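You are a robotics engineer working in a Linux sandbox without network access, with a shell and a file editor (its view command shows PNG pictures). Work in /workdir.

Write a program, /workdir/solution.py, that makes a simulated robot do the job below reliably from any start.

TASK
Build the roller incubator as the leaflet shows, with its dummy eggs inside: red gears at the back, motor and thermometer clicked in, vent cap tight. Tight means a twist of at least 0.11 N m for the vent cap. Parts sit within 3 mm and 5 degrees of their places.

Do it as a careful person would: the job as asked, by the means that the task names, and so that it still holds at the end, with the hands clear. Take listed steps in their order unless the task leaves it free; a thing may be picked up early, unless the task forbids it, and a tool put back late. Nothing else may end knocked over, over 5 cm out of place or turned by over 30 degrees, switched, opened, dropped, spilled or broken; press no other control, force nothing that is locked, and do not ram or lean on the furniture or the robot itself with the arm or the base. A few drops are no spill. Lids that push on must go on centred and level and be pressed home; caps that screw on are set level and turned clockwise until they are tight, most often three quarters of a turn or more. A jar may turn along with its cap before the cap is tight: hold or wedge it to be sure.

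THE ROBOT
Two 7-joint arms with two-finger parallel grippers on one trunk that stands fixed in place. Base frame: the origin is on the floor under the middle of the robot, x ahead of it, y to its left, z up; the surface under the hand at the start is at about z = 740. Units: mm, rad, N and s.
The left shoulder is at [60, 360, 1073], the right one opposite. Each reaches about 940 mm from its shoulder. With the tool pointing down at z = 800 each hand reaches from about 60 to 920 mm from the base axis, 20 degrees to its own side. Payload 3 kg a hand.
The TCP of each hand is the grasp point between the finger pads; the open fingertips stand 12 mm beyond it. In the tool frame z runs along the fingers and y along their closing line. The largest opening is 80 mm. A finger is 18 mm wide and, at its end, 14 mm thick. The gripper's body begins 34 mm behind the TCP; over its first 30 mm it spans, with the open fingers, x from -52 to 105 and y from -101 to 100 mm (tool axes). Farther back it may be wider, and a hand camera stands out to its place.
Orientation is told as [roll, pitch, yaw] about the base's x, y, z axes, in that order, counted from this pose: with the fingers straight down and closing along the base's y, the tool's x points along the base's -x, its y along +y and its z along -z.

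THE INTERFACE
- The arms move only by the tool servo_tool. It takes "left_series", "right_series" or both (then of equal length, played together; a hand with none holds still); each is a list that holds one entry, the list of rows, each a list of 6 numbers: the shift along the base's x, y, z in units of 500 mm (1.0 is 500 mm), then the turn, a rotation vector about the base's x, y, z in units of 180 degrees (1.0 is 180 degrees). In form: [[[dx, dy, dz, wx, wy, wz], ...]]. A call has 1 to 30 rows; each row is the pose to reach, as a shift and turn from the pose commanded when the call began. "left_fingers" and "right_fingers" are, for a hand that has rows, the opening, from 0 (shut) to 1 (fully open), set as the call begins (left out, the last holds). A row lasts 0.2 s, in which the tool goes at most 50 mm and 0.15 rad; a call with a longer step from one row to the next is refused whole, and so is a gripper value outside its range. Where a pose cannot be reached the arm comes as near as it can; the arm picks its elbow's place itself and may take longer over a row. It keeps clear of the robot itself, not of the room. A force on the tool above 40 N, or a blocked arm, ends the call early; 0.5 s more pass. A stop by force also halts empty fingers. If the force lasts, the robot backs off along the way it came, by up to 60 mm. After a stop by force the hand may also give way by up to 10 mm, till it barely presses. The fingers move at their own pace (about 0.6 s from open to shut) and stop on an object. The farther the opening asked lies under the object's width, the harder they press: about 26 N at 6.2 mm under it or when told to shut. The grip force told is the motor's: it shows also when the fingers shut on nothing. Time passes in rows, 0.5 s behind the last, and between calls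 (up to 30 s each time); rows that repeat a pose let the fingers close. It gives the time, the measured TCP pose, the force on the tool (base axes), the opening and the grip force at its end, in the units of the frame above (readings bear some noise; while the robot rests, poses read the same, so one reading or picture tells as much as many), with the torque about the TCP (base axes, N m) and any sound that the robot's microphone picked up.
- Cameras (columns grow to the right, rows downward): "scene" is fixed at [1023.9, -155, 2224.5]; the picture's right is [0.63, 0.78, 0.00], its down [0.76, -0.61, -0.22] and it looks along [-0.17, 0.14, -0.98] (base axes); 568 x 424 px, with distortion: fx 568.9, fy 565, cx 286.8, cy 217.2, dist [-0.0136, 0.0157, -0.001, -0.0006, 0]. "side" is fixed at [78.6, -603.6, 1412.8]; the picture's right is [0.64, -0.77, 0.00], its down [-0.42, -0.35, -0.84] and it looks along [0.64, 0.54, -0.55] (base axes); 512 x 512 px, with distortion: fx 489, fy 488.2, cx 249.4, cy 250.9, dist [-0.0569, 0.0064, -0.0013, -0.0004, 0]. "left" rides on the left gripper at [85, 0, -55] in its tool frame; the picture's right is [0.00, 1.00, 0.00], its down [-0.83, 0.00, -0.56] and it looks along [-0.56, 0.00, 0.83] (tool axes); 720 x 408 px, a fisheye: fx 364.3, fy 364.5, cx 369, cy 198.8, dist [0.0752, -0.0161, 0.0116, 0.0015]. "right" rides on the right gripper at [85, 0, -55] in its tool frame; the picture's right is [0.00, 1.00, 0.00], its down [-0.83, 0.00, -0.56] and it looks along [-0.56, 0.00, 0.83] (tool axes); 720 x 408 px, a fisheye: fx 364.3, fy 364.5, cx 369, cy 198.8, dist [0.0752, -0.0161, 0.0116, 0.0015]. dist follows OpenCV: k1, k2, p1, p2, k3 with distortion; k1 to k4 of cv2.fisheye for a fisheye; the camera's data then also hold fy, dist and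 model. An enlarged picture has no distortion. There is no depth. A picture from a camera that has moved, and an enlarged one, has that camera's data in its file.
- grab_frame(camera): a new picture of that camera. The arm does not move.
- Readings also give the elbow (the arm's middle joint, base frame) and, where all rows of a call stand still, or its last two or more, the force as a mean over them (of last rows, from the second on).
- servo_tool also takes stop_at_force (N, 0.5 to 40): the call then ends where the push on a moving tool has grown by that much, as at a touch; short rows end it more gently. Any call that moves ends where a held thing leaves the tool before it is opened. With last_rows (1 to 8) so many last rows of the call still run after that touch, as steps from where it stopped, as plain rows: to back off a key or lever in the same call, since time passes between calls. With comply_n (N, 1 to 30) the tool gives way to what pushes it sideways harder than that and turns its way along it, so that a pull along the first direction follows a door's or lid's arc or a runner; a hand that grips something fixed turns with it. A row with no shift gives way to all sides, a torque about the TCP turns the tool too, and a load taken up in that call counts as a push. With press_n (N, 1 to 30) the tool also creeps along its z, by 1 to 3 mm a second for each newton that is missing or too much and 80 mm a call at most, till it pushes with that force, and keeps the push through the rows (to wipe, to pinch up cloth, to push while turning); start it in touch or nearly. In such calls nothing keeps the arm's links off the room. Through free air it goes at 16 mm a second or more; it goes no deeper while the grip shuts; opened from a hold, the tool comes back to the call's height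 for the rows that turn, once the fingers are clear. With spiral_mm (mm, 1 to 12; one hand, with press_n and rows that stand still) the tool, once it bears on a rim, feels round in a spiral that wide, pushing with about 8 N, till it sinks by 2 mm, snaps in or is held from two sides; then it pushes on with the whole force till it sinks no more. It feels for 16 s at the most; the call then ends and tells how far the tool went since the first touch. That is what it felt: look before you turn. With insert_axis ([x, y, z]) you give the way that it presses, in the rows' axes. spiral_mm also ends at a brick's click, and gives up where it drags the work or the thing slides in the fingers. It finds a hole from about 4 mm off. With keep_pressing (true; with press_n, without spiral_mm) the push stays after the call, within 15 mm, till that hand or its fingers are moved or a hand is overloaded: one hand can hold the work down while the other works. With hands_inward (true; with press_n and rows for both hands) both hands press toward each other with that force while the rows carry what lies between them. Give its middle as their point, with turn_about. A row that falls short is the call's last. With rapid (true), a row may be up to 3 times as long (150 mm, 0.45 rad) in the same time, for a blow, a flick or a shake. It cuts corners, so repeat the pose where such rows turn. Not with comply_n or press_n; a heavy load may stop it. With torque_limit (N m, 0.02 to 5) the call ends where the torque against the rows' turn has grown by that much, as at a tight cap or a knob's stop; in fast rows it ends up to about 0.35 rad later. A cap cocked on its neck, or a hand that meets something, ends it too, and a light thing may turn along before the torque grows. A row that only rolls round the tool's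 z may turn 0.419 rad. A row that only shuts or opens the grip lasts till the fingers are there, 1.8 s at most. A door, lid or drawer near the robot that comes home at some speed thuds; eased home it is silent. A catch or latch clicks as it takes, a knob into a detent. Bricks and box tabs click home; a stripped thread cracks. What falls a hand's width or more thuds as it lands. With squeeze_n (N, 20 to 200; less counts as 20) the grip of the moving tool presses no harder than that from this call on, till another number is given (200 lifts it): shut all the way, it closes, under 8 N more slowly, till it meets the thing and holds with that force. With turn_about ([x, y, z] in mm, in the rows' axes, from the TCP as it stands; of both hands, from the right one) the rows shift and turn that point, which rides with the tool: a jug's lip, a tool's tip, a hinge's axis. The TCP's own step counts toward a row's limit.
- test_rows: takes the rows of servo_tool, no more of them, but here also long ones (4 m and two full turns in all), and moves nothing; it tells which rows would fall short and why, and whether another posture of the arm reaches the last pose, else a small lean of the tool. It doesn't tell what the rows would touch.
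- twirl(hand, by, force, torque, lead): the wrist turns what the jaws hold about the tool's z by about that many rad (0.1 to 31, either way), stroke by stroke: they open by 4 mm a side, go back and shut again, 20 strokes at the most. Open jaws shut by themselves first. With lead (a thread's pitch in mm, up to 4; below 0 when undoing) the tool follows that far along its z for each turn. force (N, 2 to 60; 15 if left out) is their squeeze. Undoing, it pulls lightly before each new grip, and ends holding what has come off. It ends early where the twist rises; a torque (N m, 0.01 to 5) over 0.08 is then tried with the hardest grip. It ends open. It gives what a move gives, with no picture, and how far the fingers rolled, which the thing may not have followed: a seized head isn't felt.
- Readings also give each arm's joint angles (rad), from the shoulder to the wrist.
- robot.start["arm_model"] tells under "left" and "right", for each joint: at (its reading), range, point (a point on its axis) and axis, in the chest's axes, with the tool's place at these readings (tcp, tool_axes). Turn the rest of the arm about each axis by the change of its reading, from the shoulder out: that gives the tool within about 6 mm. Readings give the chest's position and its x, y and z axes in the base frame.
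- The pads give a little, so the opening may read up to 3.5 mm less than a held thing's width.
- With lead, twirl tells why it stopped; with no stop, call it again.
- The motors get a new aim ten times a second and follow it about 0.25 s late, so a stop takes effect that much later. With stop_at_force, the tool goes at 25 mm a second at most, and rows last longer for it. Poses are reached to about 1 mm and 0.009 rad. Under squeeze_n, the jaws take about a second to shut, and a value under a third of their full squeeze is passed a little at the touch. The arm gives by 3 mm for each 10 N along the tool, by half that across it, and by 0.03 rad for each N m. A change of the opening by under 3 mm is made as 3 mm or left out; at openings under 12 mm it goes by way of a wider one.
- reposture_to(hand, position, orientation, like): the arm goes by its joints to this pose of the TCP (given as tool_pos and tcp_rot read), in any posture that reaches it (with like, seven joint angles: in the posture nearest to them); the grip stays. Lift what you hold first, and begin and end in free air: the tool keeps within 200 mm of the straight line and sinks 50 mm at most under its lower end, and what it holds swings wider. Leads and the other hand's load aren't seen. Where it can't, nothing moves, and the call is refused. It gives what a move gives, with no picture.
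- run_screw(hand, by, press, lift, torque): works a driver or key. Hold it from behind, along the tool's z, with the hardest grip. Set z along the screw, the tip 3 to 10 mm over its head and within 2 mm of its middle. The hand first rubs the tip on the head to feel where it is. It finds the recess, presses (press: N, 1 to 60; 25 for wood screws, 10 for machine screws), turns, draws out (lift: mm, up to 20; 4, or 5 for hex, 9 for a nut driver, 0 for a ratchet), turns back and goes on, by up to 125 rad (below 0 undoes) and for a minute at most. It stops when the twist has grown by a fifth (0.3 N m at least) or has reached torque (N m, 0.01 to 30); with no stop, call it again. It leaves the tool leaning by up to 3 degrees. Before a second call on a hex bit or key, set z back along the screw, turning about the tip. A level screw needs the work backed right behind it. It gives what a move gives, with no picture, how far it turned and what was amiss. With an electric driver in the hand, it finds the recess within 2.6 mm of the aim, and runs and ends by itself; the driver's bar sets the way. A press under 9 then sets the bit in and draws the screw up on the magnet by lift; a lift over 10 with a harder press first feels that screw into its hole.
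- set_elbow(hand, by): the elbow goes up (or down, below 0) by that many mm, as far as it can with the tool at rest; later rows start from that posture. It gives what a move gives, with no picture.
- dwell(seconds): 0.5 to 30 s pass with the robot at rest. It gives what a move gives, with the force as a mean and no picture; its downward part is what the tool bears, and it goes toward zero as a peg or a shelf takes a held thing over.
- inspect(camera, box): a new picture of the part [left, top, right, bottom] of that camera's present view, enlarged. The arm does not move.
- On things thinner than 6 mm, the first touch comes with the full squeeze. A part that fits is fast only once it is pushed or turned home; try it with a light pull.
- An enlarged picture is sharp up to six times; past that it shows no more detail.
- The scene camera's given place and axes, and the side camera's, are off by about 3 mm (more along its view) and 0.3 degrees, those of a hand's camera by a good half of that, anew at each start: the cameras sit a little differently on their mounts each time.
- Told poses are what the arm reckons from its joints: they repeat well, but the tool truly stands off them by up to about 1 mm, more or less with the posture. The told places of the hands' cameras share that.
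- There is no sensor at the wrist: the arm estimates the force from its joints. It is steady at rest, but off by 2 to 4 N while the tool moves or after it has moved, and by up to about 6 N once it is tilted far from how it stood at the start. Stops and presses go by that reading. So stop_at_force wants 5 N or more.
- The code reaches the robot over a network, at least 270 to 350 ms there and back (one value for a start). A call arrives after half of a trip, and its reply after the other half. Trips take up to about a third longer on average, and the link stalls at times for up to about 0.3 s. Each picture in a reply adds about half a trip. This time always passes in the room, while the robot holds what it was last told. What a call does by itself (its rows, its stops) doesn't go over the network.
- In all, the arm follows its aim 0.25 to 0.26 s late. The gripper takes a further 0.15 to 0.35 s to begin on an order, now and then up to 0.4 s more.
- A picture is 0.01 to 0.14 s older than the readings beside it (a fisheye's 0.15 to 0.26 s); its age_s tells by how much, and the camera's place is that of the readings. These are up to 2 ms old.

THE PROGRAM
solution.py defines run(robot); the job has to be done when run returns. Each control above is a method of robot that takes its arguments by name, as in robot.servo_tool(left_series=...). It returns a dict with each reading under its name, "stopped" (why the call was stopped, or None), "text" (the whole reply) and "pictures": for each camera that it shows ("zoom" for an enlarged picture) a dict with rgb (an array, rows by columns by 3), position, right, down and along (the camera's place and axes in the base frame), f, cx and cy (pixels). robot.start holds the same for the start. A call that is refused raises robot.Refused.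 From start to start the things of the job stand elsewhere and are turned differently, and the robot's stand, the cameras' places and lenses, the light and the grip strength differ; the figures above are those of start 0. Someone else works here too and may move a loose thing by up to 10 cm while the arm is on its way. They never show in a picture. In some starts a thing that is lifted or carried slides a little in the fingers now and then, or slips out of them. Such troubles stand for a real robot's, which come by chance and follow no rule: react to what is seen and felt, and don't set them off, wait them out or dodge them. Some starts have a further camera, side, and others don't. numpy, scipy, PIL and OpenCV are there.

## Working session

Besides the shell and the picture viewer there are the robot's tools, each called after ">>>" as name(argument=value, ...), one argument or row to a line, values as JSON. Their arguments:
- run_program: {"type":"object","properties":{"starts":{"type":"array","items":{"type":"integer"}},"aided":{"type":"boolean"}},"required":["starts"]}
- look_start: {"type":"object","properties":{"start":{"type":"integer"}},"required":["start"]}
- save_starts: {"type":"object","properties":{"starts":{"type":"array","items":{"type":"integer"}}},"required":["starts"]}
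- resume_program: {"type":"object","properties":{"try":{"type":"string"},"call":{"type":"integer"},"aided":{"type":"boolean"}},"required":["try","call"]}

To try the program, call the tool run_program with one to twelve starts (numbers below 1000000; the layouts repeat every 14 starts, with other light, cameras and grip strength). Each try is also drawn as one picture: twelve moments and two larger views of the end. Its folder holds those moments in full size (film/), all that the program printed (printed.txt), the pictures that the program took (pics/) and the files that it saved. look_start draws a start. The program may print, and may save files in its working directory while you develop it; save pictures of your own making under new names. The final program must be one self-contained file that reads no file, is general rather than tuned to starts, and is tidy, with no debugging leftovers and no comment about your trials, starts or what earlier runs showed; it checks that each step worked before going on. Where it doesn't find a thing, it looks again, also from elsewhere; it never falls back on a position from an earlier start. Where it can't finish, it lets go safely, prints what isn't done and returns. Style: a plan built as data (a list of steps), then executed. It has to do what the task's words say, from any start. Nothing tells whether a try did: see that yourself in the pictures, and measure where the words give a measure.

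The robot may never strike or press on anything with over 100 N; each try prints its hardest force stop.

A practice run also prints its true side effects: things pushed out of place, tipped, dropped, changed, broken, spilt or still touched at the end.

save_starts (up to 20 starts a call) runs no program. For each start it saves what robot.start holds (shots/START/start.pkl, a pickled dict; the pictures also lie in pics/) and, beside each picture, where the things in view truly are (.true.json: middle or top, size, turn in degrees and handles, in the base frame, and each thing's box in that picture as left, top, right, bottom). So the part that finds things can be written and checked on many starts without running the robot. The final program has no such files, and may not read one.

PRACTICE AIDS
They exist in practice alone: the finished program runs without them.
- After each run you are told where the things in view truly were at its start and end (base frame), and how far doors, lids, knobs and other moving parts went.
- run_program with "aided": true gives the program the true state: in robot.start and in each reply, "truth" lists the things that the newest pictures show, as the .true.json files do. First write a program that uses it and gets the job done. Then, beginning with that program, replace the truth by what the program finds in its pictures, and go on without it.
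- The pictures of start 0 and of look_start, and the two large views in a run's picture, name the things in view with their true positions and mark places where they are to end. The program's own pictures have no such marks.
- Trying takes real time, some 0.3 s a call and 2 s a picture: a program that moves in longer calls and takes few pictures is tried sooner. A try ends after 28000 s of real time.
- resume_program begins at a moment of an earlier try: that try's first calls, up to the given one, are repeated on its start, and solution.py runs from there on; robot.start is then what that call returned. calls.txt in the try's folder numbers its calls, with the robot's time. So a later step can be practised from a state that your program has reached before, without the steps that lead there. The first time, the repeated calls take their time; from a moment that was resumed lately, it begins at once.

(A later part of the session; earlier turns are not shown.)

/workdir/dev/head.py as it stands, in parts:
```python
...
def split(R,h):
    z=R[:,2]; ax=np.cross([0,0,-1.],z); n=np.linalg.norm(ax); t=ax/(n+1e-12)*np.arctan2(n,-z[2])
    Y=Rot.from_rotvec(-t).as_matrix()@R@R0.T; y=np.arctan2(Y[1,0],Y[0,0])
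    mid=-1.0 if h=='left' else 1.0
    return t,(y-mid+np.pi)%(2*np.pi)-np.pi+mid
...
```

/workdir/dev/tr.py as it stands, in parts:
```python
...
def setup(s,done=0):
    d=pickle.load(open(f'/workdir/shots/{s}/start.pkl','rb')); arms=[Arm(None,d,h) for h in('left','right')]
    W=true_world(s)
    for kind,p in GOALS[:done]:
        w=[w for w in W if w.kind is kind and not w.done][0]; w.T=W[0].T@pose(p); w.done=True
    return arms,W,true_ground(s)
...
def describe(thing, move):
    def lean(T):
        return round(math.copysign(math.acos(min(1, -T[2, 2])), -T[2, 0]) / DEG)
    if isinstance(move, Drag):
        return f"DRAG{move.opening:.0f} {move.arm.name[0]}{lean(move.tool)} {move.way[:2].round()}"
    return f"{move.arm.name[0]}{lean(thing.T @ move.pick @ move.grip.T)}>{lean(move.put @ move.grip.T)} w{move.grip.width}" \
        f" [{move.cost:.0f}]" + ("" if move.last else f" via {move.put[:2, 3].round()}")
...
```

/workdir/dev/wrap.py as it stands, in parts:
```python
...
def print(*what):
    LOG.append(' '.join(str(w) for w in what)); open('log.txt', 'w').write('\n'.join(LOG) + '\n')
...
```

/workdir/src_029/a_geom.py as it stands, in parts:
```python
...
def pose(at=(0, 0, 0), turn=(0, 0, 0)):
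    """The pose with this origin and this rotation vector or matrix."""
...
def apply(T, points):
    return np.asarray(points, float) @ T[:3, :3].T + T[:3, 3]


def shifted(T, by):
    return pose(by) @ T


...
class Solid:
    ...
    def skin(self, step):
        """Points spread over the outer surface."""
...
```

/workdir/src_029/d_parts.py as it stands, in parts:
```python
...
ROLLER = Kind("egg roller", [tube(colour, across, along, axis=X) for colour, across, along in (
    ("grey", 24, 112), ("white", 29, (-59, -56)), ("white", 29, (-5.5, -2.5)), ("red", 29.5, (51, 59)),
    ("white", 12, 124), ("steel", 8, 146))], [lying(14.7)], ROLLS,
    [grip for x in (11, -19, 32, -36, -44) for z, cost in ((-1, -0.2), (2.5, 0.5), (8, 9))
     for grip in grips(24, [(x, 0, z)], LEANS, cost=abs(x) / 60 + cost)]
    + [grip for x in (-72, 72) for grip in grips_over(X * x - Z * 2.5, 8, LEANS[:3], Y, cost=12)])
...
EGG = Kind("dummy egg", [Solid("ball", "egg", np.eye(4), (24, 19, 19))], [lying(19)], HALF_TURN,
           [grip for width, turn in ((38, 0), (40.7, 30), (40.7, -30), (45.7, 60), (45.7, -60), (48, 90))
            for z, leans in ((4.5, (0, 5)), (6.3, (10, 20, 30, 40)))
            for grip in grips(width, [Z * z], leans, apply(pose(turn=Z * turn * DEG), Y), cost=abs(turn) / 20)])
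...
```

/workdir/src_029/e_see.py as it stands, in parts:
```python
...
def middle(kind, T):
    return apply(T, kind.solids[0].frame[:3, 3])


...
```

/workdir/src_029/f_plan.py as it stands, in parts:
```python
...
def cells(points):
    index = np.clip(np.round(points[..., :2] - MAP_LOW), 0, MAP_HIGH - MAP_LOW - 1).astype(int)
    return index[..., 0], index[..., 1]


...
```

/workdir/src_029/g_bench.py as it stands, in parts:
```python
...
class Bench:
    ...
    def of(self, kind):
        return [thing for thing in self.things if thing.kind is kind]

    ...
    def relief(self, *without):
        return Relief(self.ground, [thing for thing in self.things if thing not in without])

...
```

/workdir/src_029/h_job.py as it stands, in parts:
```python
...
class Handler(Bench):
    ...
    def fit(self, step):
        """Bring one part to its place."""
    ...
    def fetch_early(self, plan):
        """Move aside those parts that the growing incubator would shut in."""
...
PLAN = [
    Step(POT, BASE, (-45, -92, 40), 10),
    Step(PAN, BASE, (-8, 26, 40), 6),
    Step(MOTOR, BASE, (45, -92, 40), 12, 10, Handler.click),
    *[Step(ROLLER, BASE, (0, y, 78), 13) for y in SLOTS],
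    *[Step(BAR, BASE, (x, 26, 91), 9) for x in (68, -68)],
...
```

View /tmp/s.png

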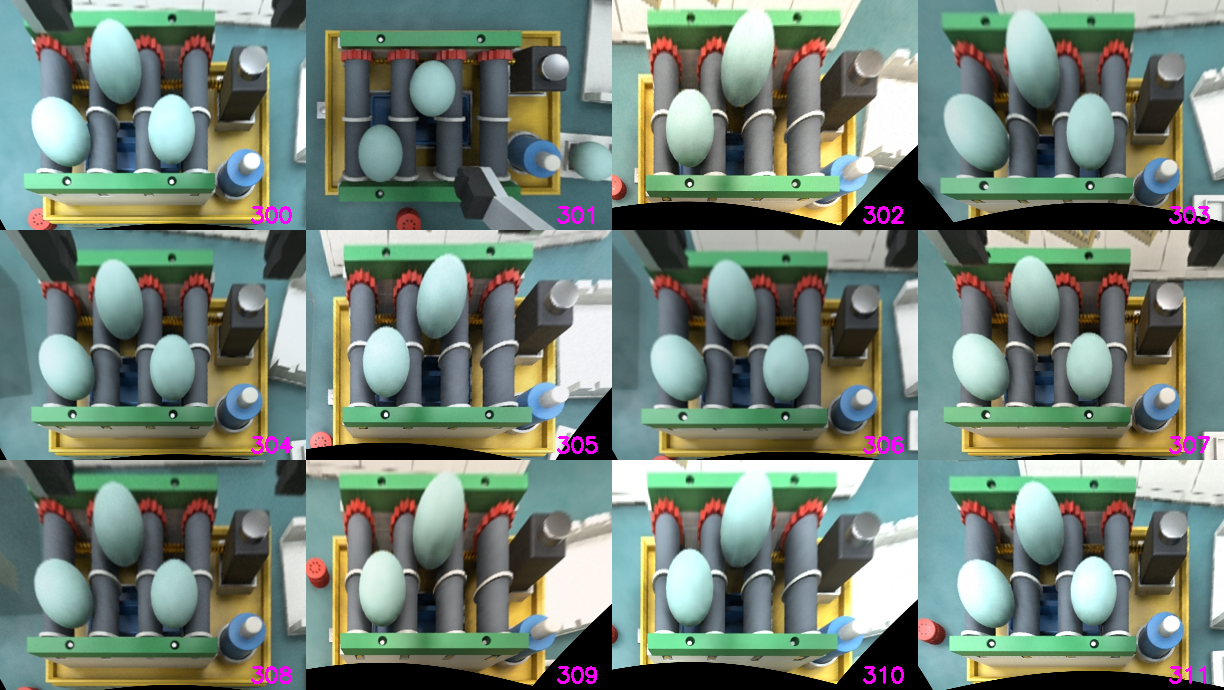

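```bash
cd /workdir; sed -n 60,202p src/a_geom.py; cat src/b_cam.py
```

```text
    """The shortest rotation vector that takes direction a to direction b."""
    n = np.cross(a, b)
    return unit(n) * math.atan2(np.linalg.norm(n), a @ b)


# ---------------------------------------------------------------- solids and shapes

class Solid:
    """A box, a tube along its own z, or an ellipsoid; its creases may be rounded."""

    def __init__(self, kind, colour, frame, half, bore=0.0, rounding=0.0):
        self.kind, self.colour, self.bore, self.rounding = kind, colour, bore, rounding
        self.frame, self.back = frame, inv(frame)
        self.half = np.array(half, float)

    def distance(self, points):
        p, h = apply(self.back, points), self.half
        if self.kind == "ball":
            return (np.linalg.norm(p / h, axis=-1) - 1) * h.min()
        if self.kind == "box":
            q = np.abs(p) - h
        else:
            r = np.hypot(p[..., 0], p[..., 1])
            side = np.maximum(r - h[0], self.bore - r) if self.bore else r - h[0]
            q = np.stack([side, np.abs(p[..., 2]) - h[2]], -1)
        return np.linalg.norm(np.maximum(q, 0), axis=-1) + np.minimum(q.max(-1), 0)

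    def cast(self, eye, rays):
        """Depth (inf for a miss) and surface normal for each ray."""
        o, d, h = apply(self.back, eye), rays @ self.frame[:3, :3] + 1e-12, self.half
        lo, hi = (-np.sign(d) * h - o) / d, (np.sign(d) * h - o) / d

        def quadric(scale):
            a, b = dot(d * scale, d * scale), dot(o * scale, d * scale)
            disc = b * b - a * (dot(o * scale, o * scale) - 1)
            root = np.sqrt(np.maximum(disc, 0))
            return np.where(disc > 0, (-b - root) / a, np.inf), np.where(disc > 0, (root - b) / a, -np.inf)

        if self.kind == "box":
            near, far, normal = lo.max(1), hi.min(1), np.eye(3)[lo.argmax(1)]
        else:
            scale = 1 / h if self.kind == "ball" else np.array([1, 1, 0]) / h[0]
            near, far = quadric(scale)
            cap = (lo[:, 2] > near) & (self.kind == "tube")
            near, far = np.maximum(near, lo[:, 2]), np.minimum(far, hi[:, 2])
            if self.bore:
                a, b = quadric(np.array([1, 1, 0]) / self.bore)
                hollow = (a < near) & (near < b)
                near, cap = np.where(hollow, b, near), cap & ~hollow
            normal = np.where(cap[:, None], Z, unit((o + d * np.minimum(near, 1e4)[:, None]) * scale ** 2))
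        return np.where((near < far) & (near > 0), near, np.inf), normal @ self.frame[:3, :3].T

    def edges(self, eye, step):
        """Points and tangents along the creases and the outline as seen from the eye, and how the rounding shifts them."""
        o, h, out = apply(self.back, eye), self.half, []

        def line(mid, axis, half, faces=(0, 0)):
            n = max(1, round(2 * half / step))
            out.append(np.broadcast_arrays(mid + np.outer((np.arange(n) + 0.5) / n * 2 - 1, axis * half), axis, *faces))

        def ring(mid, u, v, faces=(0, 0)):
            n = max(8, round(2 * math.pi * np.linalg.norm(u) / step))
            t = np.arange(n)[:, None] * 2 * math.pi / n
            spokes = u * np.cos(t) + v * np.sin(t)
            out.append(np.broadcast_arrays(mid + spokes, unit(v * np.cos(t) - u * np.sin(t)), faces[0], unit(spokes) * faces[1]))

        if self.kind == "box":
            for axis, a, b in ((X, Y, Z), (Y, Z, X), (Z, X, Y)):
                for faces in ((a, b), (a, -b), (-a, b), (-a, -b)):
                    line(sum(faces) * h, axis, axis @ h, faces)
        elif self.kind == "tube":
            for r, outward in ((h[0], 1), (self.bore, -1))[:1 + (self.bore > 0)]:
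                for end in (-Z, Z):
                    ring(end * h, X * r, Y * r, (end, outward))
            spread = math.acos(min(1, h[0] / (math.hypot(*o[:2]) + 1e-9)))
            for a in math.atan2(o[1], o[0]) + np.array([-spread, spread]):
                line(np.array([math.cos(a), math.sin(a), 0]) * (h[0] + 0.01), Z, h[2])
        else:
            e = o / h
            u = unit(np.cross(e, [0.3, 0.5, 0.8])) * math.sqrt(max(1.002 - 1 / (e @ e), 0))
            ring(e / (e @ e) * h, u * h, np.cross(unit(e), u) * h)
        points, tangents, a, b = [np.vstack(column) for column in zip(*out)]
        view = np.stack([dot(o - points, b), dot(o - points, a)], 1)
        inward = self.rounding * (unit(np.where(view[:, :1] * view[:, 1:] > 0, 1, np.abs(view))) - 1)
        turn = self.frame[:3, :3].T
        return apply(self.frame, points), tangents @ turn, (a * inward[:, :1] + b * inward[:, 1:]) @ turn

    def skin(self, step):
        """Points spread over the outer surface."""
        h = self.half
        axes = [np.linspace(-1, 1, int(2 * v / step) + 2) for v in h]
        p = np.stack(np.meshgrid(*axes), -1).reshape(-1, 3)
        p = p[np.abs(p).max(1) > 0.999]
        if self.kind == "ball":
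            p = unit(p)
        elif self.kind == "tube":
            p[:, :2] = unit(p[:, :2]) * np.abs(p[:, :2]).max(1, keepdims=True)
        return apply(self.frame, p * h)


def span(value):
    """Middle and half length of (low, high), or of a length centred on zero."""
    return (0.0, value / 2) if np.isscalar(value) else ((value[0] + value[1]) / 2, abs(value[1] - value[0]) / 2)


def box(colour, x, y, z, rounding=0.0):
    mid, half = zip(span(x), span(y), span(z))
    return Solid("box", colour, pose(mid), half, 0.0, rounding)


def tube(colour, across, along, at=(0, 0, 0), bore=0.0, axis=Z, rounding=0.0):
    mid, half = span(along)
    frame = pose(at + axis * mid, swing(Z, axis))
    return Solid("tube", colour, frame, (across / 2, across / 2, half), bore / 2, rounding)


def fence(colour, x, y, z, wall):
    """Four walls round the inner rectangle x by y."""
    (mx, hx), (my, hy) = span(x), span(y)
    walls = []
    for s in (-1, 1):
        walls.append(box(colour, (mx + s * hx, mx + s * (hx + wall)), (my - hy - wall, my + hy + wall), z))
        walls.append(box(colour, (mx - hx, mx + hx), (my + s * hy, my + s * (hy + wall)), z))
    return walls


def cast(bodies, eye, rays):
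    """Depth, normal and colour name of what each ray meets first; bodies are (solids, pose)."""
    depth, normal = np.full(len(rays), np.inf), np.zeros((len(rays), 3))
    colour = np.full(len(rays), "", dtype="U8")
    for solids, T in bodies:
        o, d = apply(inv(T), eye), rays @ T[:3, :3]
        for solid in solids:
            to = solid.frame[:3, 3] - o
            near = np.flatnonzero(to @ to - (d @ to) ** 2 < solid.half @ solid.half)
            if len(near):
                t, n = solid.cast(o, d[near])
                first = t < depth[near]
                hit = near[first]
                depth[hit], normal[hit], colour[hit] = t[first], n[first] @ T[:3, :3].T, solid.colour
    mirrors_table = rays[:, 2] - 2 * dot(rays, normal) * normal[:, 2] < 0.3
    colour[mirrors_table & (colour == "steel")] = "mirror"
    return depth, normal, colour


# ---------------------------------------------------------------- pictures

# Colours against the table top: log(red / green) and log(blue / green) with their spreads, and the
# range of log(brightness).
COLOURS = {
    "table": (0.0, 0.15, 0.0, 0.11, -1.4, 0.3), "clear": (0.17, 0.1, 0.0, 0.08, -0.4, 0.45),
    "white": (0.3, 0.11, -0.05, 0.18, 0.1, 9), "grey": (0.26, 0.1, 0.035, 0.07, -0.9, 0.1),
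    "black": (0.26, 0.13, 0.0, 0.14, -9, -0.15), "steel": (0.3, 0.13, 0.0, 0.1, -0.3, 9),
    "egg": (0.12, 0.1, -0.03, 0.07, 0.15, 9), "blue": (-0.15, 0.22, 0.28, 0.13, -9, 9),
    "green": (-0.25, 0.25, -0.34, 0.15, -9, 9), "red": (1.0, 0.35, -0.08, 0.2, -9, 9),
    "yellow": (0.45, 0.25, -0.8, 0.4, -9, 9), "brass": (0.6, 0.35, -0.9, 0.6, -9, 9)}


def likeness(colour, tint, shade=0.0):
    """How much these tints look like the colour, from 0 to 1; it may be darker by `shade`."""
    red, red_spread, blue, blue_spread, dark, bright = COLOURS[colour]
    off = ((tint[..., 0] - red) / red_spread) ** 2 + ((tint[..., 1] - blue) / blue_spread) ** 2
    off += (np.maximum(np.maximum(dark - shade - tint[..., 2], tint[..., 2] - bright), 0) / 0.12) ** 2
    return 1 / (1 + (off / 2) ** 2)


class Picture:
    """One picture with its camera's model; T is the camera's pose (x right, y down, z along)."""

    def __init__(self, data, hides=()):
        self.rgb = np.ascontiguousarray(data["rgb"])
        u, _, v = np.linalg.svd(np.array([data["right"], data["down"], data["along"]], float).T)
        self.T = self.told = pose(data["position"], u @ v)
        self.focal = np.array([data["f"], data.get("fy", data["f"])], float)
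        self.centre = np.array([data["cx"], data["cy"]], float)
        self.model, self.dist = data.get("model"), np.array(data.get("dist", [0.0] * 5), float)
        self.smooth = cv2.GaussianBlur(self.rgb.astype(np.float32), (0, 0), 1.0)
        self.hides, self.clear = list(hides), 1 - self.covered(hides)
        log = np.log(cv2.GaussianBlur(self.rgb.astype(np.float32), (0, 0), 0.6) + 8)
        tint = np.stack([log[..., 0] - log[..., 1], log[..., 2] - log[..., 1], log[..., 1]], -1)
        teal = (tint[..., 0] < -0.17) & (np.abs(tint[..., 1]) < 0.14) & (tint[..., 2] > 4.1)
        self.tint = tint - (np.median(tint[teal], 0) if teal.mean() > 0.04 else np.float32([-0.31, 0.0, 4.9]))

    @property
    def eye(self):
        return self.T[:3, 3]

    def project(self, points, T=None):
        q = apply(inv(self.T if T is None else T), points)
        p, k = q[..., :2] / np.maximum(q[..., 2:], 1e-3), self.dist
        r2 = dot(p, p)[..., None]
        if self.model == "fisheye":
            t = np.arctan(np.sqrt(r2) + 1e-9)
            p = p / (np.sqrt(r2) + 1e-9) * t * np.polyval([*k[3::-1], 1], t * t)
        elif self.model:
            r2 = np.minimum(r2, 1.5)
            p = p * (np.polyval([k[4], k[1], k[0], 1], r2) + 2 * (p @ k[[3, 2]])[..., None]) + r2 * k[[3, 2]]
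        return p * self.focal + self.centre

    def covered(self, bodies):
        """A mask of the pixels in which these bodies lie."""
        mask = np.zeros(self.rgb.shape[:2], np.uint8)
        for solids, T in bodies:
            for solid in solids:
                points = apply(T, solid.skin(6 + solid.half.max() / 6))
                ahead = points[unit(points - self.eye) @ self.T[:3, 2] > 0.2]
                if len(ahead) and solid.colour != "clear":
                    cv2.fillConvexPoly(mask, cv2.convexHull(np.clip(self.project(ahead), -2000, 2000).astype(np.int32)), 1)
        return mask

    def inside(self, uv, margin=2):
        return ((uv > margin) & (uv < np.array(self.rgb.shape[1::-1]) - 1 - margin)).all(-1)

    def sample(self, uv, image=None):
        flat = uv.reshape(-1, uv.shape[-2], 2).astype(np.float32)
        got = cv2.remap(self.smooth if image is None else image, flat, None, cv2.INTER_LINEAR,
                        borderMode=cv2.BORDER_REPLICATE)
        return got.reshape(*uv.shape[:-1], -1)

    def shows(self, uv):
        """Which of these pixels lie in the picture and clear of the fingers."""
        return self.inside(uv) & (self.sample(uv, self.clear)[..., 0] > 0)


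Outline = namedtuple("Outline", "points tangents sides")


def outline(picture, solids, T, step, others=()):
    """The edges of a shape that this picture should show, in the shape's own frame."""
    eye, bodies = picture.eye, [(solids, T), *others, *picture.hides]
    found = [s.edges(apply(inv(T), eye), step) for s in solids if s.colour not in ("clear", "hidden")]
    points, tangents, shifts = [np.vstack(column) for column in zip(*found)]
    world = apply(T, points)
    keep = picture.inside(picture.project(world), 6)
    keep[keep] = cast(bodies, eye, unit(world[keep] - eye))[0] > np.linalg.norm(world[keep] - eye, axis=1) - 0.3
    points, tangents, world = (points + shifts)[keep], tangents[keep], world[keep]
    across = np.cross(unit(world - eye), tangents @ T[:3, :3].T)
    (d1, n1, c1), (d2, n2, c2) = [cast(bodies, eye, unit(world + unit(across) * s - eye)) for s in (-0.4, 0.4)]
    step_in_depth = np.abs(np.minimum(d1, 1e5) - np.minimum(d2, 1e5)) > 4
    real = ((c1 != c2) | (np.abs(dot(n1, n2)) < 0.8) | step_in_depth) & (np.linalg.norm(across, axis=1) > 0.3)
    real &= (c1 != "hidden") & (c2 != "hidden")
    return Outline(points[real], tangents[real], np.stack([c1, c2], 1)[real])


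def edge_normals(picture, edges, T, camera=None):
    """Pixels of the edge points, and image normals that point from their first side to their second."""
    uv = picture.project(apply(T, edges.points), camera)
    along = unit(picture.project(apply(T, edges.points + edges.tangents * 0.1), camera) - uv)
    return uv, np.stack([-along[:, 1], along[:, 0]], 1)


def edge_response(picture, uv, normal, reach):
    """Offsets along the normals, and how strong an edge peaks at each of them."""
    offsets = np.arange(-reach - 2, reach + 3, dtype=float)
    line = uv[:, None] + normal[:, None] * offsets[:, None]
    side = normal[:, None, ::-1] * [1, -1]
    profile = sum(picture.sample(line + side * k) for k in (-3, -1.5, 0, 1.5, 3)) / 5
    g = np.linalg.norm(profile[:, 2:] - profile[:, :-2], axis=-1) / (profile[:, 1:-1].mean(-1) + 50)
    a, b, c = g[:, :-2], g[:, 1:-1], g[:, 2:]
    peak = (b > a) & (b >= c)
    fine = np.where(peak, 0.5 * (a - c) / np.minimum(a - 2 * b + c, -1e-9), 0)
    return offsets[2:-2] + fine, peak * b ** 2 / (b ** 2 + 0.12 ** 2)


def fit_edges(pictures, solids, model, sigma, widths, step=3.0, others=()):
    """Fit parameters x, so that the shape's edges fall on the pictures' edges.

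    model(x, picture) gives the poses of the shape and of the camera; sigma is the prior spread of x,
    widths the search widths (mm), from coarse to fine. Returns x and the share of edges that match.
    """
    x, sigma, share = np.zeros(len(sigma)), np.array(sigma, float), 0.0
    for width in widths:
        rows = []
        for picture in pictures:
            T, picture.T = model(x, picture)
            edges = outline(picture, solids, T, step, others)
            if len(edges.points) < 5:
                continue
            uv, normal = edge_normals(picture, edges, T)
            scale = picture.focal[0] / np.linalg.norm(apply(T, edges.points) - picture.eye, axis=1)
            spread = np.maximum(width * scale, 0.8)[:, None]
            offsets, strength = edge_response(picture, uv, normal, int(min(3 * spread.max(), 70)) + 1)
            slopes = []
            for nudge in np.diag(sigma) * 0.01:
                moved, camera = model(x + nudge, picture)
                slopes.append(dot(picture.project(apply(moved, edges.points), camera) - uv, normal) * 100)
            rows.append((np.array(slopes).T, offsets, strength, spread))
        move = np.zeros(len(x))
        for _ in range(8):
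            lhs, rhs, matched = np.eye(len(x)), -x / sigma, [[0.0]]
            for slopes, offsets, strength, spread in rows:
                w = strength * np.exp(-0.5 * ((offsets - (slopes @ move)[:, None]) / spread) ** 2)
                total = w.sum(1)
                weight = total / (total + 0.15) / spread[:, 0] ** 2
                lhs += slopes.T @ (slopes * weight[:, None])
                rhs += slopes.T @ (weight * dot(w, offsets) / (total + 1e-9))
                matched.append(total / (total + 0.15))
            move, share = np.linalg.solve(lhs, rhs), float(np.concatenate(matched).mean())
        x = x + move * sigma
    return x, share
```

```bash
cd /workdir; cat src/e_see.py; cat dev/dry.py
```

```text
# ---------------------------------------------------------------- finding things in pictures

ON_TABLE = (8, 8, 0.02, 1e-4, 1e-4, 0.15)
SEATED = (1, 1, 0.02, 1e-4, 1e-4, 0.02)
ANYHOW = (4, 4, 3, 0.1, 0.1, 0.15)
CELL = 2.0

Sighting = namedtuple("Sighting", "score T")


def finger_shadow(width):
    """What a hand hides from its own camera."""
    solids = [box("hidden", 40, 200, (-60, -33))]
    for s in (-1, 1):
        solids += [box("hidden", 21, (s * (width / 2 - 0.5), s * (width / 2 + 16)), (-8, 13.5)),
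                   box("hidden", 23, (s * (width / 2 + 5), s * (width / 2 + 22)), (-16, -6)),
                   box("hidden", 24, (s * (width / 2 + 10), s * (width / 2 + 29)), (-36, -14))]
    return solids


def skin(kind, step):
    return np.vstack([s.skin(step + s.half.max() / 12) for s in kind.solids])


def middle(kind, T):
    return apply(T, kind.solids[0].frame[:3, 3])


def grid(low, high, cell, z=0.0):
    x, y = np.meshgrid(np.arange(low[0], high[0], cell), np.arange(low[1], high[1], cell), indexing="ij")
    return np.stack([x, y, np.full(x.shape, float(z))], -1)


def top_view(solids, T, points):
    """Height (-inf beside it) and colour of a shape, seen from above at these points."""
    eye = T[:3, 3] * [1, 1, 0] + Z * 1e5
    rays = unit(points.reshape(-1, 3) * [1, 1, 0] - eye)
    depth, _, colour = cast([(solids, T)], eye, rays)
    return (eye[2] + depth * rays[:, 2]).reshape(points.shape[:-1]), colour.reshape(points.shape[:-1])


def template(kind, rest):
    """Sample points of a resting shape as (colour, weight, points); the last entry is the ring round it."""
    corners = apply(rest, skin(kind, 10))
    points = grid(corners.min(0) - 9, corners.max(0) + 9, 1.0)
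    points[..., 2], colours = top_view(kind.solids, rest, points)

    def some(mask, count):
        found = points[mask]
        return found[np.random.default_rng(0).permutation(len(found))[:count]]

    samples = []
    for colour in sorted(set(colours.ravel()) & set(COLOURS), key=lambda c: -np.sum(colours == c)):
        patch = (colours == colour).astype(np.uint8)
        rim = cv2.erode(patch, np.ones((3, 3), np.uint8)) > cv2.erode(patch, np.ones((17, 17), np.uint8))
        if rim.sum() > 10:
            samples.append((colour, math.sqrt(min(patch.sum(), 600)), some(rim, 12 if patch.sum() < 600 else 36)))
    outside = cv2.distanceTransform((colours == "").astype(np.uint8), cv2.DIST_L2, 3)
    points[..., 2] = np.median(samples[0][2][:, 2])
    return samples + [("round " + samples[0][0], 25.0, some((outside > 3) & (outside < 7), 36))]


class Overhead:
    """The colours of a stretch of the table at any height, each spot from the picture that sees it best."""

    def __init__(self, pictures, low, high, known):
        self.floor, self.tints, self.layers = grid(low, high, CELL, TABLE), {}, {}
        self.images = [(p, np.dstack([p.tint, cv2.dilate(p.covered(known), np.ones((3, 3)))])) for p in pictures]

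    def tint(self, z):
        """For each spot: its tint, and whether a known thing accounts for it."""
        if z not in self.tints:
            points = self.floor + Z * z
            tint, nearest = np.full((*points.shape[:2], 4), np.nan, np.float32), np.full(points.shape[:2], np.inf)
            for picture, image in self.images:
                far = np.linalg.norm((points - picture.eye) * [1, 1, 0.5], axis=-1)
                uv = picture.project(points)
                better = (far < nearest) & picture.shows(uv)
                tint[better], nearest[better] = picture.sample(uv, image)[better], far[better]
            self.tints[z] = tint
        return self.tints[z]

    def layer(self, colour, z):
        z = 6 * round(z / 6)
        if (colour, z) not in self.layers:
            tint = self.tint(z)
            like = likeness(colour.split()[-1], tint) * (1 - 0.7 * tint[..., 3])
            if colour.startswith("round"):
                like = (1 - like) * (0.6 + 0.4 * likeness("table", tint))
                like = np.fmax(like, 0.8 * self.layer(colour, 0)) if z > 0 else like
            self.layers[colour, z] = np.nan_to_num(like, nan=0.4)
        return self.layers[colour, z]

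    def candidates(self, kind, rest):
        """Rough poses at which the colours suit a shape that rests like this."""
        samples = template(kind, rest)
        radius = max(np.hypot(*points[:, :2].T).max() for _, _, points in samples)
        pad, (nx, ny) = int(radius / CELL) + 2, self.floor.shape[:2]
        layers = {(colour, z): np.pad(self.layer(colour, z), pad, constant_values=0.4)
                  for colour, _, points in samples for z in np.unique(6 * np.round(points[:, 2] / 6))}
        sweep, found = kind.sweep(rest) * DEG, []
        for yaw in np.arange(0, sweep, sweep if sweep < 1 else np.clip(5 / radius, 4 * DEG, 10 * DEG)):
            score = 0
            for colour, weight, points in samples:
                cells = np.round(apply(pose(turn=Z * yaw), points) / CELL).astype(int) + pad
                total = sum(layers[colour, 6 * round(z / 6)][i:i + nx, j:j + ny] for (i, j, _), z in zip(cells, points[:, 2]))
                score = score + np.log(total / len(points) + 0.1) * np.float32(weight / sum(s[1] for s in samples))
            peaks = (score > math.log(0.55)) & (score == cv2.dilate(score, np.ones((15, 15), np.uint8)))
            found += [Sighting(math.exp(score[i, j]), pose(self.floor[i, j], Z * yaw) @ rest) for i, j in np.argwhere(peaks)[:200]]
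        return found


def difference(kind, A, B):
    """Distance and angle between two poses of a shape, its symmetries aside."""
    far = np.linalg.norm(middle(kind, A) - middle(kind, B))
    if kind.turns is ANY_TURN or kind in (EGG, ROLLER):
        axis = Z if kind.turns is ANY_TURN else X
        return far, min(np.linalg.norm(swing((A @ turn)[:3, :3] @ axis + 1e-6, B[:3, :3] @ axis)) for turn in kind.turns[:2])
    return far, min(gap(A @ turn, B)[1] for turn in kind.turns)


def same_side_up(kind, A, B, cosine=0.8):
    return max((A @ turn)[2, :3] @ B[2, :3] for turn in kind.turns) > cosine


def at_rest(kind, T, cosine=0.8):
    """Whether a shape at T is about as it would rest on the table."""
    return any(same_side_up(kind, rest, T, cosine) for rest in kind.rests)


def distinct(kind, found, count, allowed=lambda T: True):
    """The best few sightings that differ from one another."""
    kept = []
    for sighting in sorted(found, key=lambda s: -s.score):
        if all(np.any(np.greater(difference(kind, sighting.T, s.T), (12, 0.6))) for s in kept) and allowed(sighting.T):
            kept.append(sighting)
        if len(kept) == count:
            break
    return kept


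def overlaps(kind, T, others):
    """Whether a shape at T would stick in one of the others."""
    points = apply(T, kind.solids[0].skin(12)) * 0.8 + middle(kind, T) * 0.2
    return any(solid.distance(apply(inv(at), points)).min() < -2 for solids, at in others
               if np.linalg.norm(at[:3, 3] - T[:3, 3]) < 300 for solid in solids if solid.colour != "clear")


def refine(pictures, kind, T, spread, others, coarse=3.0):
    """The pose near T that suits the pictures' edges best; it may shift and turn by about `spread`."""
    centre = middle(kind, T)

    def moved(x):
        return shifted(turned(T, x[3:], centre), x[:3])

    widths = np.geomspace(coarse, 0.35, 3 + int(coarse))
    step = 1.5 + kind.solids[0].half.max() / 40
    x, share = fit_edges(pictures, kind.solids, lambda x, p: (moved(x), p.T), spread, widths, step, others)
    return Sighting(math.sqrt(share * agreement(pictures, kind, moved(x), others)), moved(x))


def sight(pictures, kind, T, spread, others, coarse=3.0):
    """Refine a pose and settle what the outline leaves open: a roller's red end, a round thing's roll, a bar's holes."""
    score, T = max((refine(pictures, kind, T @ turn, spread, others, coarse) for turn in HALF_TURN[:1 + (kind is ROLLER)]),
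                   key=lambda s: s.score)
    if kind in (EGG, ROLLER):
        T = T @ pose(turn=X * math.atan2(-T[2, 1], T[2, 2]))
    if kind is BAR and abs(T[2, 1]) < 0.5:
        top, marks = max((Z, -Z, X, -X), key=lambda face: T[2, :3] @ face), []
        for picture, hole in itertools.product(pictures, (-44, 44)):
            points = apply(T, top * 6 + np.outer(hole + np.array([-9, 0, 9]), Y))
            uv, rays = picture.project(points), points - picture.eye
            if picture.shows(uv).all() and np.all(cast(others, picture.eye, unit(rays))[0] > np.linalg.norm(rays, axis=1) - 3):
                tint = picture.sample(uv, picture.tint)
                marks.append(np.linalg.norm(tint[::2] - tint[1], axis=1).min())
        if marks and (max(marks) > 0.25) != bool(top[2]):
            T = T @ pose(turn=Y * 90 * DEG)
    return Sighting(score, T)


def agreement(pictures, kind, T, others=()):
    """How well the pictures show the colours of a shape at T, from 0 to 1."""
    points, seen, fits = apply(T, skin(kind, 2)), 0.0, {}
    for picture in pictures:
        rays, uv = unit(points - picture.eye), picture.project(points)
        depth, normal, colours = cast([(kind.solids, T)], picture.eye, rays)
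        facing = depth > np.linalg.norm(points - picture.eye, axis=1) - 1
        shown = facing & picture.shows(uv) & (cast(others, picture.eye, rays)[0] > depth - 1)
        seen = max(seen, shown.sum() / max(facing.sum(), 1))
        for colour in sorted(set(colours[shown]) & set(COLOURS)):
            mine = shown & (colours == colour)
            tint = picture.sample(uv[mine], picture.tint)
            like = likeness(colour, tint, 0.9 * (np.linalg.norm(points[mine] - picture.tool[:3, 3], axis=1) < 60))
            if colour in ("black", "clear"):
                mirroring = (np.abs(normal[mine, 2]) < 0.7) & (tint[:, 2] < (-0.5 if colour == "black" else 1))
                like = np.maximum(like, likeness("table", tint) * mirroring)
            fits.setdefault(colour, []).extend(like)
    if not fits:
        return 0.0
    means, weights = zip(*[(np.mean(like) * 0.9 + 0.1, math.sqrt(min(len(like), 80))) for like in fits.values()])
    return min(1, seen / 0.35) * math.exp(np.average(np.log(means), weights=weights))


def best_views(pictures, kind, T, count=3):
    """The nearest few pictures that show a shape at T."""
    points = apply(T, skin(kind, 12))
    return sorted(pictures, key=lambda p: np.linalg.norm(p.eye - T[:3, 3]) / (p.shows(p.project(points)).mean() + 0.01))[:count]


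def variants(kind, T, step=90):
    """The ways in which a thing could rest with its middle over where it is at T, so many degrees apart."""
    x, y, _ = max(T[:3, :3].T, key=lambda axis: np.hypot(*axis[:2]))
    poses = [pose(Z * TABLE, Z * (math.atan2(y, x) + yaw * DEG)) @ rest
             for rest in kind.rests for yaw in range(0, kind.sweep(rest), step)]
    return [shifted(at, (middle(kind, T) - middle(kind, at)) * [1, 1, 0]) for at in poses]


def sightings(pictures, kind, low, high, others=(), allowed=lambda T: True, count=8):
    """Where a shape may rest on a stretch of the table, the likeliest first."""
    def refined(poses):
        return [sight(best_views(pictures, kind, T), kind, T, ON_TABLE, others) for T in poses]

    view = Overhead(pictures, low, high, others)
    rough = [s for rest in kind.rests for s in view.candidates(kind, rest)]
    rough = distinct(kind, rough, count, lambda T: allowed(T) and not overlaps(kind, T, others))
    found = distinct(kind, refined(T for _, T in rough), count)
    if found and len(kind.rests) > 1:
        found += refined(variants(kind, found[0].T))
    found, best = distinct(kind, found, count), 0.3
    while found and best + 0.02 < found[0].score < 0.7:
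        best, T = found[0]
        nudges = [pose(turn=Z * 0.15), pose(turn=-Z * 0.15), *[pose(way * 9) for way in (0 * X, X, -X, Y, -Y)]]
        about = pose(middle(kind, T))
        found = distinct(kind, found + refined(about @ nudge @ turn @ inv(about) @ T for nudge in nudges for turn in HALF_TURN), count)
    return found


def sightings_askew(pictures, kind, low, high, others, relief):
    """Where a shape may lie on other things, or lean on them; the relief is theirs."""
    view, found = Overhead(pictures, low, high, ()), []
    highest, points = min(relief.height[cells(grid(low, high, 3))].max() - TABLE, 135), skin(kind, 5)
    rough = [s for rest in kind.rests for up in np.arange(0, highest + 6, 12) for s in view.candidates(kind, shifted(rest, Z * up))]
    rough = distinct(kind, rough, 12, lambda T: relief.above(apply(T, points), 3).min() < 9 and not overlaps(kind, T, others))
    reach = kind.solids[0].half.max()
    for _, T in rough:
        across = np.cross(Z, (T @ kind.solids[0].frame)[:3, kind.solids[0].half.argmax()])
        tilts = [across * a * DEG for a in (0, 8, -8, 17, -17)] if reach > 40 else [0.35 * way for way in (0 * X, X, -X, Y, -Y)]
        found += [sight(pictures, kind, turned(T, tilt, middle(kind, T)), ANYHOW, others, coarse=4) for tilt in tilts]
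    if found and len(kind.rests) > 1 and max(s.score for s in found) < 0.7:
        for T in variants(kind, rough[0].T, 20) + variants(kind, distinct(kind, found, 1)[0].T, 20):
            settled = shifted(T, -Z * relief.above(apply(T, points), 0).min())
            found.append(sight(pictures, kind, settled, ANYHOW, others, coarse=4))
    flips = [T @ pose(middle(kind, np.eye(4)), axis * math.pi) @ pose(-middle(kind, np.eye(4)))
             for _, T in distinct(kind, found, 2) for axis in (0 * X, X, Y, Z)]
    found += [sight(pictures, kind, T, ANYHOW, others) for T in flips if at_rest(kind, T, 0.4)]
    return distinct(kind, found, 4, lambda T: not overlaps(kind, T, others))


def odd_spots(pictures, low, high, others):
    """Points of the table at which something shows that none of the others accounts for, the plainest first."""
    view = Overhead(pictures, low, high, [([Solid(s.kind, "hidden", s.frame, s.half) for s in solids], T) for solids, T in others])
    tint = view.tint(6)
    odd = cv2.GaussianBlur(np.nan_to_num((1 - likeness("table", tint)) * (1 - tint[..., 3])), (0, 0), 4)
    peaks = (odd > 0.12) & (odd == cv2.dilate(odd, np.ones((25, 25))))
    return view.floor[peaks][np.argsort(-odd[peaks])]


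def loaded(kind):
    """A holder with its seats taken, whichever way round."""
    load = [Solid(s.kind, s.colour, seat @ s.frame, s.half) for part, seat in kind.seats for s in part.solids[:1]]
    load += [Solid(s.kind, "hidden", seat @ turn @ s.frame, s.half + 1)
             for part, seat in kind.seats for s in part.solids[1:] for turn in HALF_TURN]
    return Kind(kind.name, kind.solids + load, kind.rests, kind.turns) if load else kind


def calibrate(arms, pictures, base):
    """Fit the base's pose together with how each hand's camera sits on its mount."""
    def model(x, picture):
        k = 3 + 6 * arms.index(picture.arm)
        return base @ pose((x[0], x[1], 0), Z * x[2]), picture.arm.camera(picture, x[k:k + 6])

    spread = [5, 5, 0.05] + [0.4, 0.4, 0.4, 0.0008, 0.0008, 0.0008] * 2
    x, share = fit_edges(pictures, BASE.solids, model, spread, (4, 3, 2, 1.4, 1, 0.7, 0.5, 0.4), 5.0)
    arms[0].mount, arms[1].mount = x[3:9], x[9:]
    for picture in pictures:
        picture.T = model(x, picture)[1]
    return Sighting(share, model(x, pictures[0])[0])


class Hold:
    """How a thing sits in the fingers (T, in the tool's frame), and its edges as the hand's camera saw them then."""

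    def __init__(self, picture, kind, T, others):
        self.T = self.first = T
        self.tips = 0.25 if kind in (ROLLER, BAR) else 0.0
        self.down, world = picture.tool[2, :3] * [-1, 0, -1], picture.tool @ T
        edges = outline(picture, kind.solids, world, 1.5, others)
        self.points = apply(T, edges.points)
        if len(self.points):
            uv, normals = edge_normals(picture, edges, world)
            offsets, strength = edge_response(picture, uv, normals, 7)
            scale = picture.focal[0] / np.linalg.norm(self.points - CAMERA_AT, axis=1)
            strength = strength * np.exp(-0.5 * (offsets / scale[:, None]) ** 2)
            real, offset = strength.max(1) > 0.3, np.take_along_axis(offsets, strength.argmax(1)[:, None], 1)
            self.points, self.normals, self.shifts = self.points[real], normals[real], (normals * offset)[real]

    def follow(self, picture):
        """Find from a later picture how far the thing has slid down the pads and, if it is long, tipped between them."""
        if len(self.points) < 20:
            return
        down = picture.tool[2, :3] * [-1, 0, -1]
        ways = unit(np.array([down] if down @ self.down > 0.95 else [down, down + self.down, self.down]))
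        pivot, slides = Z * 5, np.arange(-2, 41 if len(ways) == 1 else 58) / 3
        step = min(0.5 / np.linalg.norm((self.points - pivot)[:, ::2], axis=1).max(), DEG)
        found = []
        for way in ways:
            for turn in np.arange(-round(self.tips / step), round(self.tips / step) + 1) * step:
                turning = turned(np.eye(4), Y * turn, pivot)
                uv = picture.project(apply(picture.tool, apply(turning, self.points) + np.outer(slides, way)[:, None])) + self.shifts
                a, b = picture.sample(uv + self.normals), picture.sample(uv - self.normals)
                contrast = np.linalg.norm(a - b, axis=-1) / ((a + b).mean(-1) / 2 + 50)
                match = np.where(picture.shows(uv), contrast ** 2 / (contrast ** 2 + 0.12 ** 2), 0.3).mean(1)
                match -= 0.06 * np.minimum(np.abs(slides), 1) + 0.06 * min(abs(turn) / DEG / 1.5, 1) + 0.15 * abs(turn)
                found.append(Sighting(match.max(), shifted(turning, way * slides[match.argmax()])))
        best = max(found, key=lambda s: s.score)
        note("  in hand", len(self.points), round(best.score, 2), apply(best.T, pivot) - pivot, round(rotvec(best.T)[1] / DEG, 1))
        self.T = best.T @ self.first
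exec(open('/workdir/dev/tr.py').read())
def note(*w):
    global line
    line+=' | '+('E ' if w[0]=='early' else '')+w[1].kind.name.split()[-1][:3]+' '+describe(*w[1:])+(f'z{w[2].grip.T[2,3]:.0f}' if w[1].kind is BAR and isinstance(w[2],Hop) else '')
class Dry(Handler):
    def __init__(s,k): s.arms,s.things,s.ground=setup(k)
    def pick(s,t,h): return True
    def set_down(s,t,h): t.T=h.put
    def install(s,t,h,step): t.T=h.put; t.done=True
    def find(s,*a): pass
    def slide(s,t,d): t.T=shifted(t.T,d.way)
for s in map(int,sys.argv[1:]):
    line=f'{s}:'; t0=time.time(); h=Dry(s); h.fetch_early(PLAN)
    for st in PLAN:
        try: h.fit(st)
        except Trouble as e:
            line+=f' | FAIL {st.kind.name}'; t=[t for t in h.of(st.kind) if not t.done][0]; t.T=h.goal(st); t.done=True
    import re
    line=re.sub(r' w[\d.]+| \[[0-8]\]|\.(?=[ \]])','',line); line=re.sub(r'([lr])(-?\d+)>\2(?!\d)',r'\1\2',line); line=re.sub(r' via \[[^\]]*\]',' via',line)
    print(line,f'{time.time()-t0:.0f}s',flush=True)
```

```bash
cd /workdir; export OMP_NUM_THREADS=1 OPENBLAS_NUM_THREADS=1; cat > dev/shove.py <<'E'
"planner only: shift the part of each step by 5 to 10 cm and see whether there is still a way"
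exec(open('/workdir/dev/tr.py').read())
line=''
def note(*w):
    global line
    line+=' | '+w[1].kind.name.split()[-1][:3]+' '+describe(*w[1:])
class Dry(Handler):
    def __init__(s,k): s.arms,s.things,s.ground=setup(k)
    def pick(s,t,h): return True
    def set_down(s,t,h): t.T=h.put
    def install(s,t,h,step): t.T=h.put; t.done=True
    def find(s,*a): pass
    def slide(s,t,d): t.T=shifted(t.T,d.way)
def save(h): return [(t.T,t.done) for t in h.things]
def load(h,S):
    for t,(T,d) in zip(h.things,S): t.T,t.done=T,d
if __name__=='__main__':
  N=int(sys.argv[1]); out=[]
  for s in map(int,sys.argv[2:]):
    rng=np.random.default_rng(s); h=Dry(s); h.fetch_early(PLAN); tried=failed=0
    for k,st in enumerate(PLAN):
        S=save(h)
        if st.kind not in (ROLLER,EGG):
            for _ in range(N):
                load(h,S); t=[t for t in h.of(st.kind) if not t.done]; t=t[rng.integers(len(t))]; R=h.relief(t); P=skin(t.kind,6); T0=t.T
                for _ in range(200):
                    T=shifted(T0,apply(pose(turn=Z*rng.uniform(0,7)),X*rng.uniform(50,100)))
                    if R.room[cells(apply(T,P))].min()>4: break
                else: continue
                t.T=T; line=''; tried+=1; S2=save(h)
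                try:
                    for st2 in [q for q in PLAN[k:] if q.kind is st.kind]: h.fit(st2)
                except Trouble as e:
                    failed+=1; c=middle(t.kind,T); out.append((s,k,S2))
                    print(s,k,t.kind.name,middle(t.kind,T0)[:2].round(),'->',c[:2].round(),'d',round(min(np.linalg.norm(c-a.shoulder) for a in h.arms)),str(e)[:18],line[:100],flush=True)
        load(h,S); h.fit(st)
    print('layout',s,'tried',tried,'failed',failed,flush=True)
    pickle.dump(out,open(f'/tmp/shove{sys.argv[2]}.pkl','wb'))
E
(python3 dev/shove.py 5 0 2 4 6 8 10 12 > /tmp/sh0.txt 2>&1 & python3 dev/shove.py 5 1 3 5 7 9 11 13 > /tmp/sh1.txt 2>&1; wait); cat /tmp/sh0.txt /tmp/sh1.txt | cut -c1-200
```

```text
Still running in the background as job /tmp/bash_jobs.1000/c74873a2e8a4 (pid 7308).
```

```bash
cat /tmp/sh0.txt /tmp/sh1.txt | cut -c1-200
```

```text
0 2 turning motor [ 887. -411.] -> [ 983. -390.] d 976 there is no way to 
layout 0 tried 40 failed 1
2 2 turning motor [ 922. -386.] -> [1004. -345.] d 995 there is no way to 
2 2 turning motor [ 922. -386.] -> [ 984. -445.] d 980 there is no way to 
2 2 turning motor [ 922. -386.] -> [ 985. -381.] d 978 there is no way to 
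layout 2 tried 40 failed 3
layout 4 tried 40 failed 0
6 7 keeper bar [893. 177.] -> [912. 130.] d 941 there is no way to  | bar l-30>-30 w13 [8]
6 8 keeper bar [893. 177.] -> [913. 128.] d 943 there is no way to 
6 8 keeper bar [893. 177.] -> [915.  96.] d 953 there is no way to 
6 8 keeper bar [893. 177.] -> [904. 126.] d 935 there is no way to 
6 8 keeper bar [893. 177.] -> [918. 119.] d 950 there is no way to 
6 8 keeper bar [893. 177.] -> [918. 125.] d 948 there is no way to 
layout 6 tried 40 failed 6
layout 8 tried 40 failed 0
layout 10 tried 34 failed 0
layout 12 tried 40 failed 0
layout 1 tried 40 failed 0
layout 3 tried 40 failed 0
layout 5 tried 40 failed 0
layout 7 tried 40 failed 0
layout 9 tried 40 failed 0
11 0 wick pot [ 917. -483.] -> [ 964. -424.] d 959 there is no way to 
11 0 wick pot [ 917. -483.] -> [ 966. -400.] d 961 there is no way to 
11 0 wick pot [ 917. -483.] -> [ 967. -456.] d 965 there is no way to 
11 0 wick pot [ 917. -483.] -> [ 993. -455.] d 990 there is no way to 
layout 11 tried 40 failed 4
layout 13 tried 40 failed 0
```

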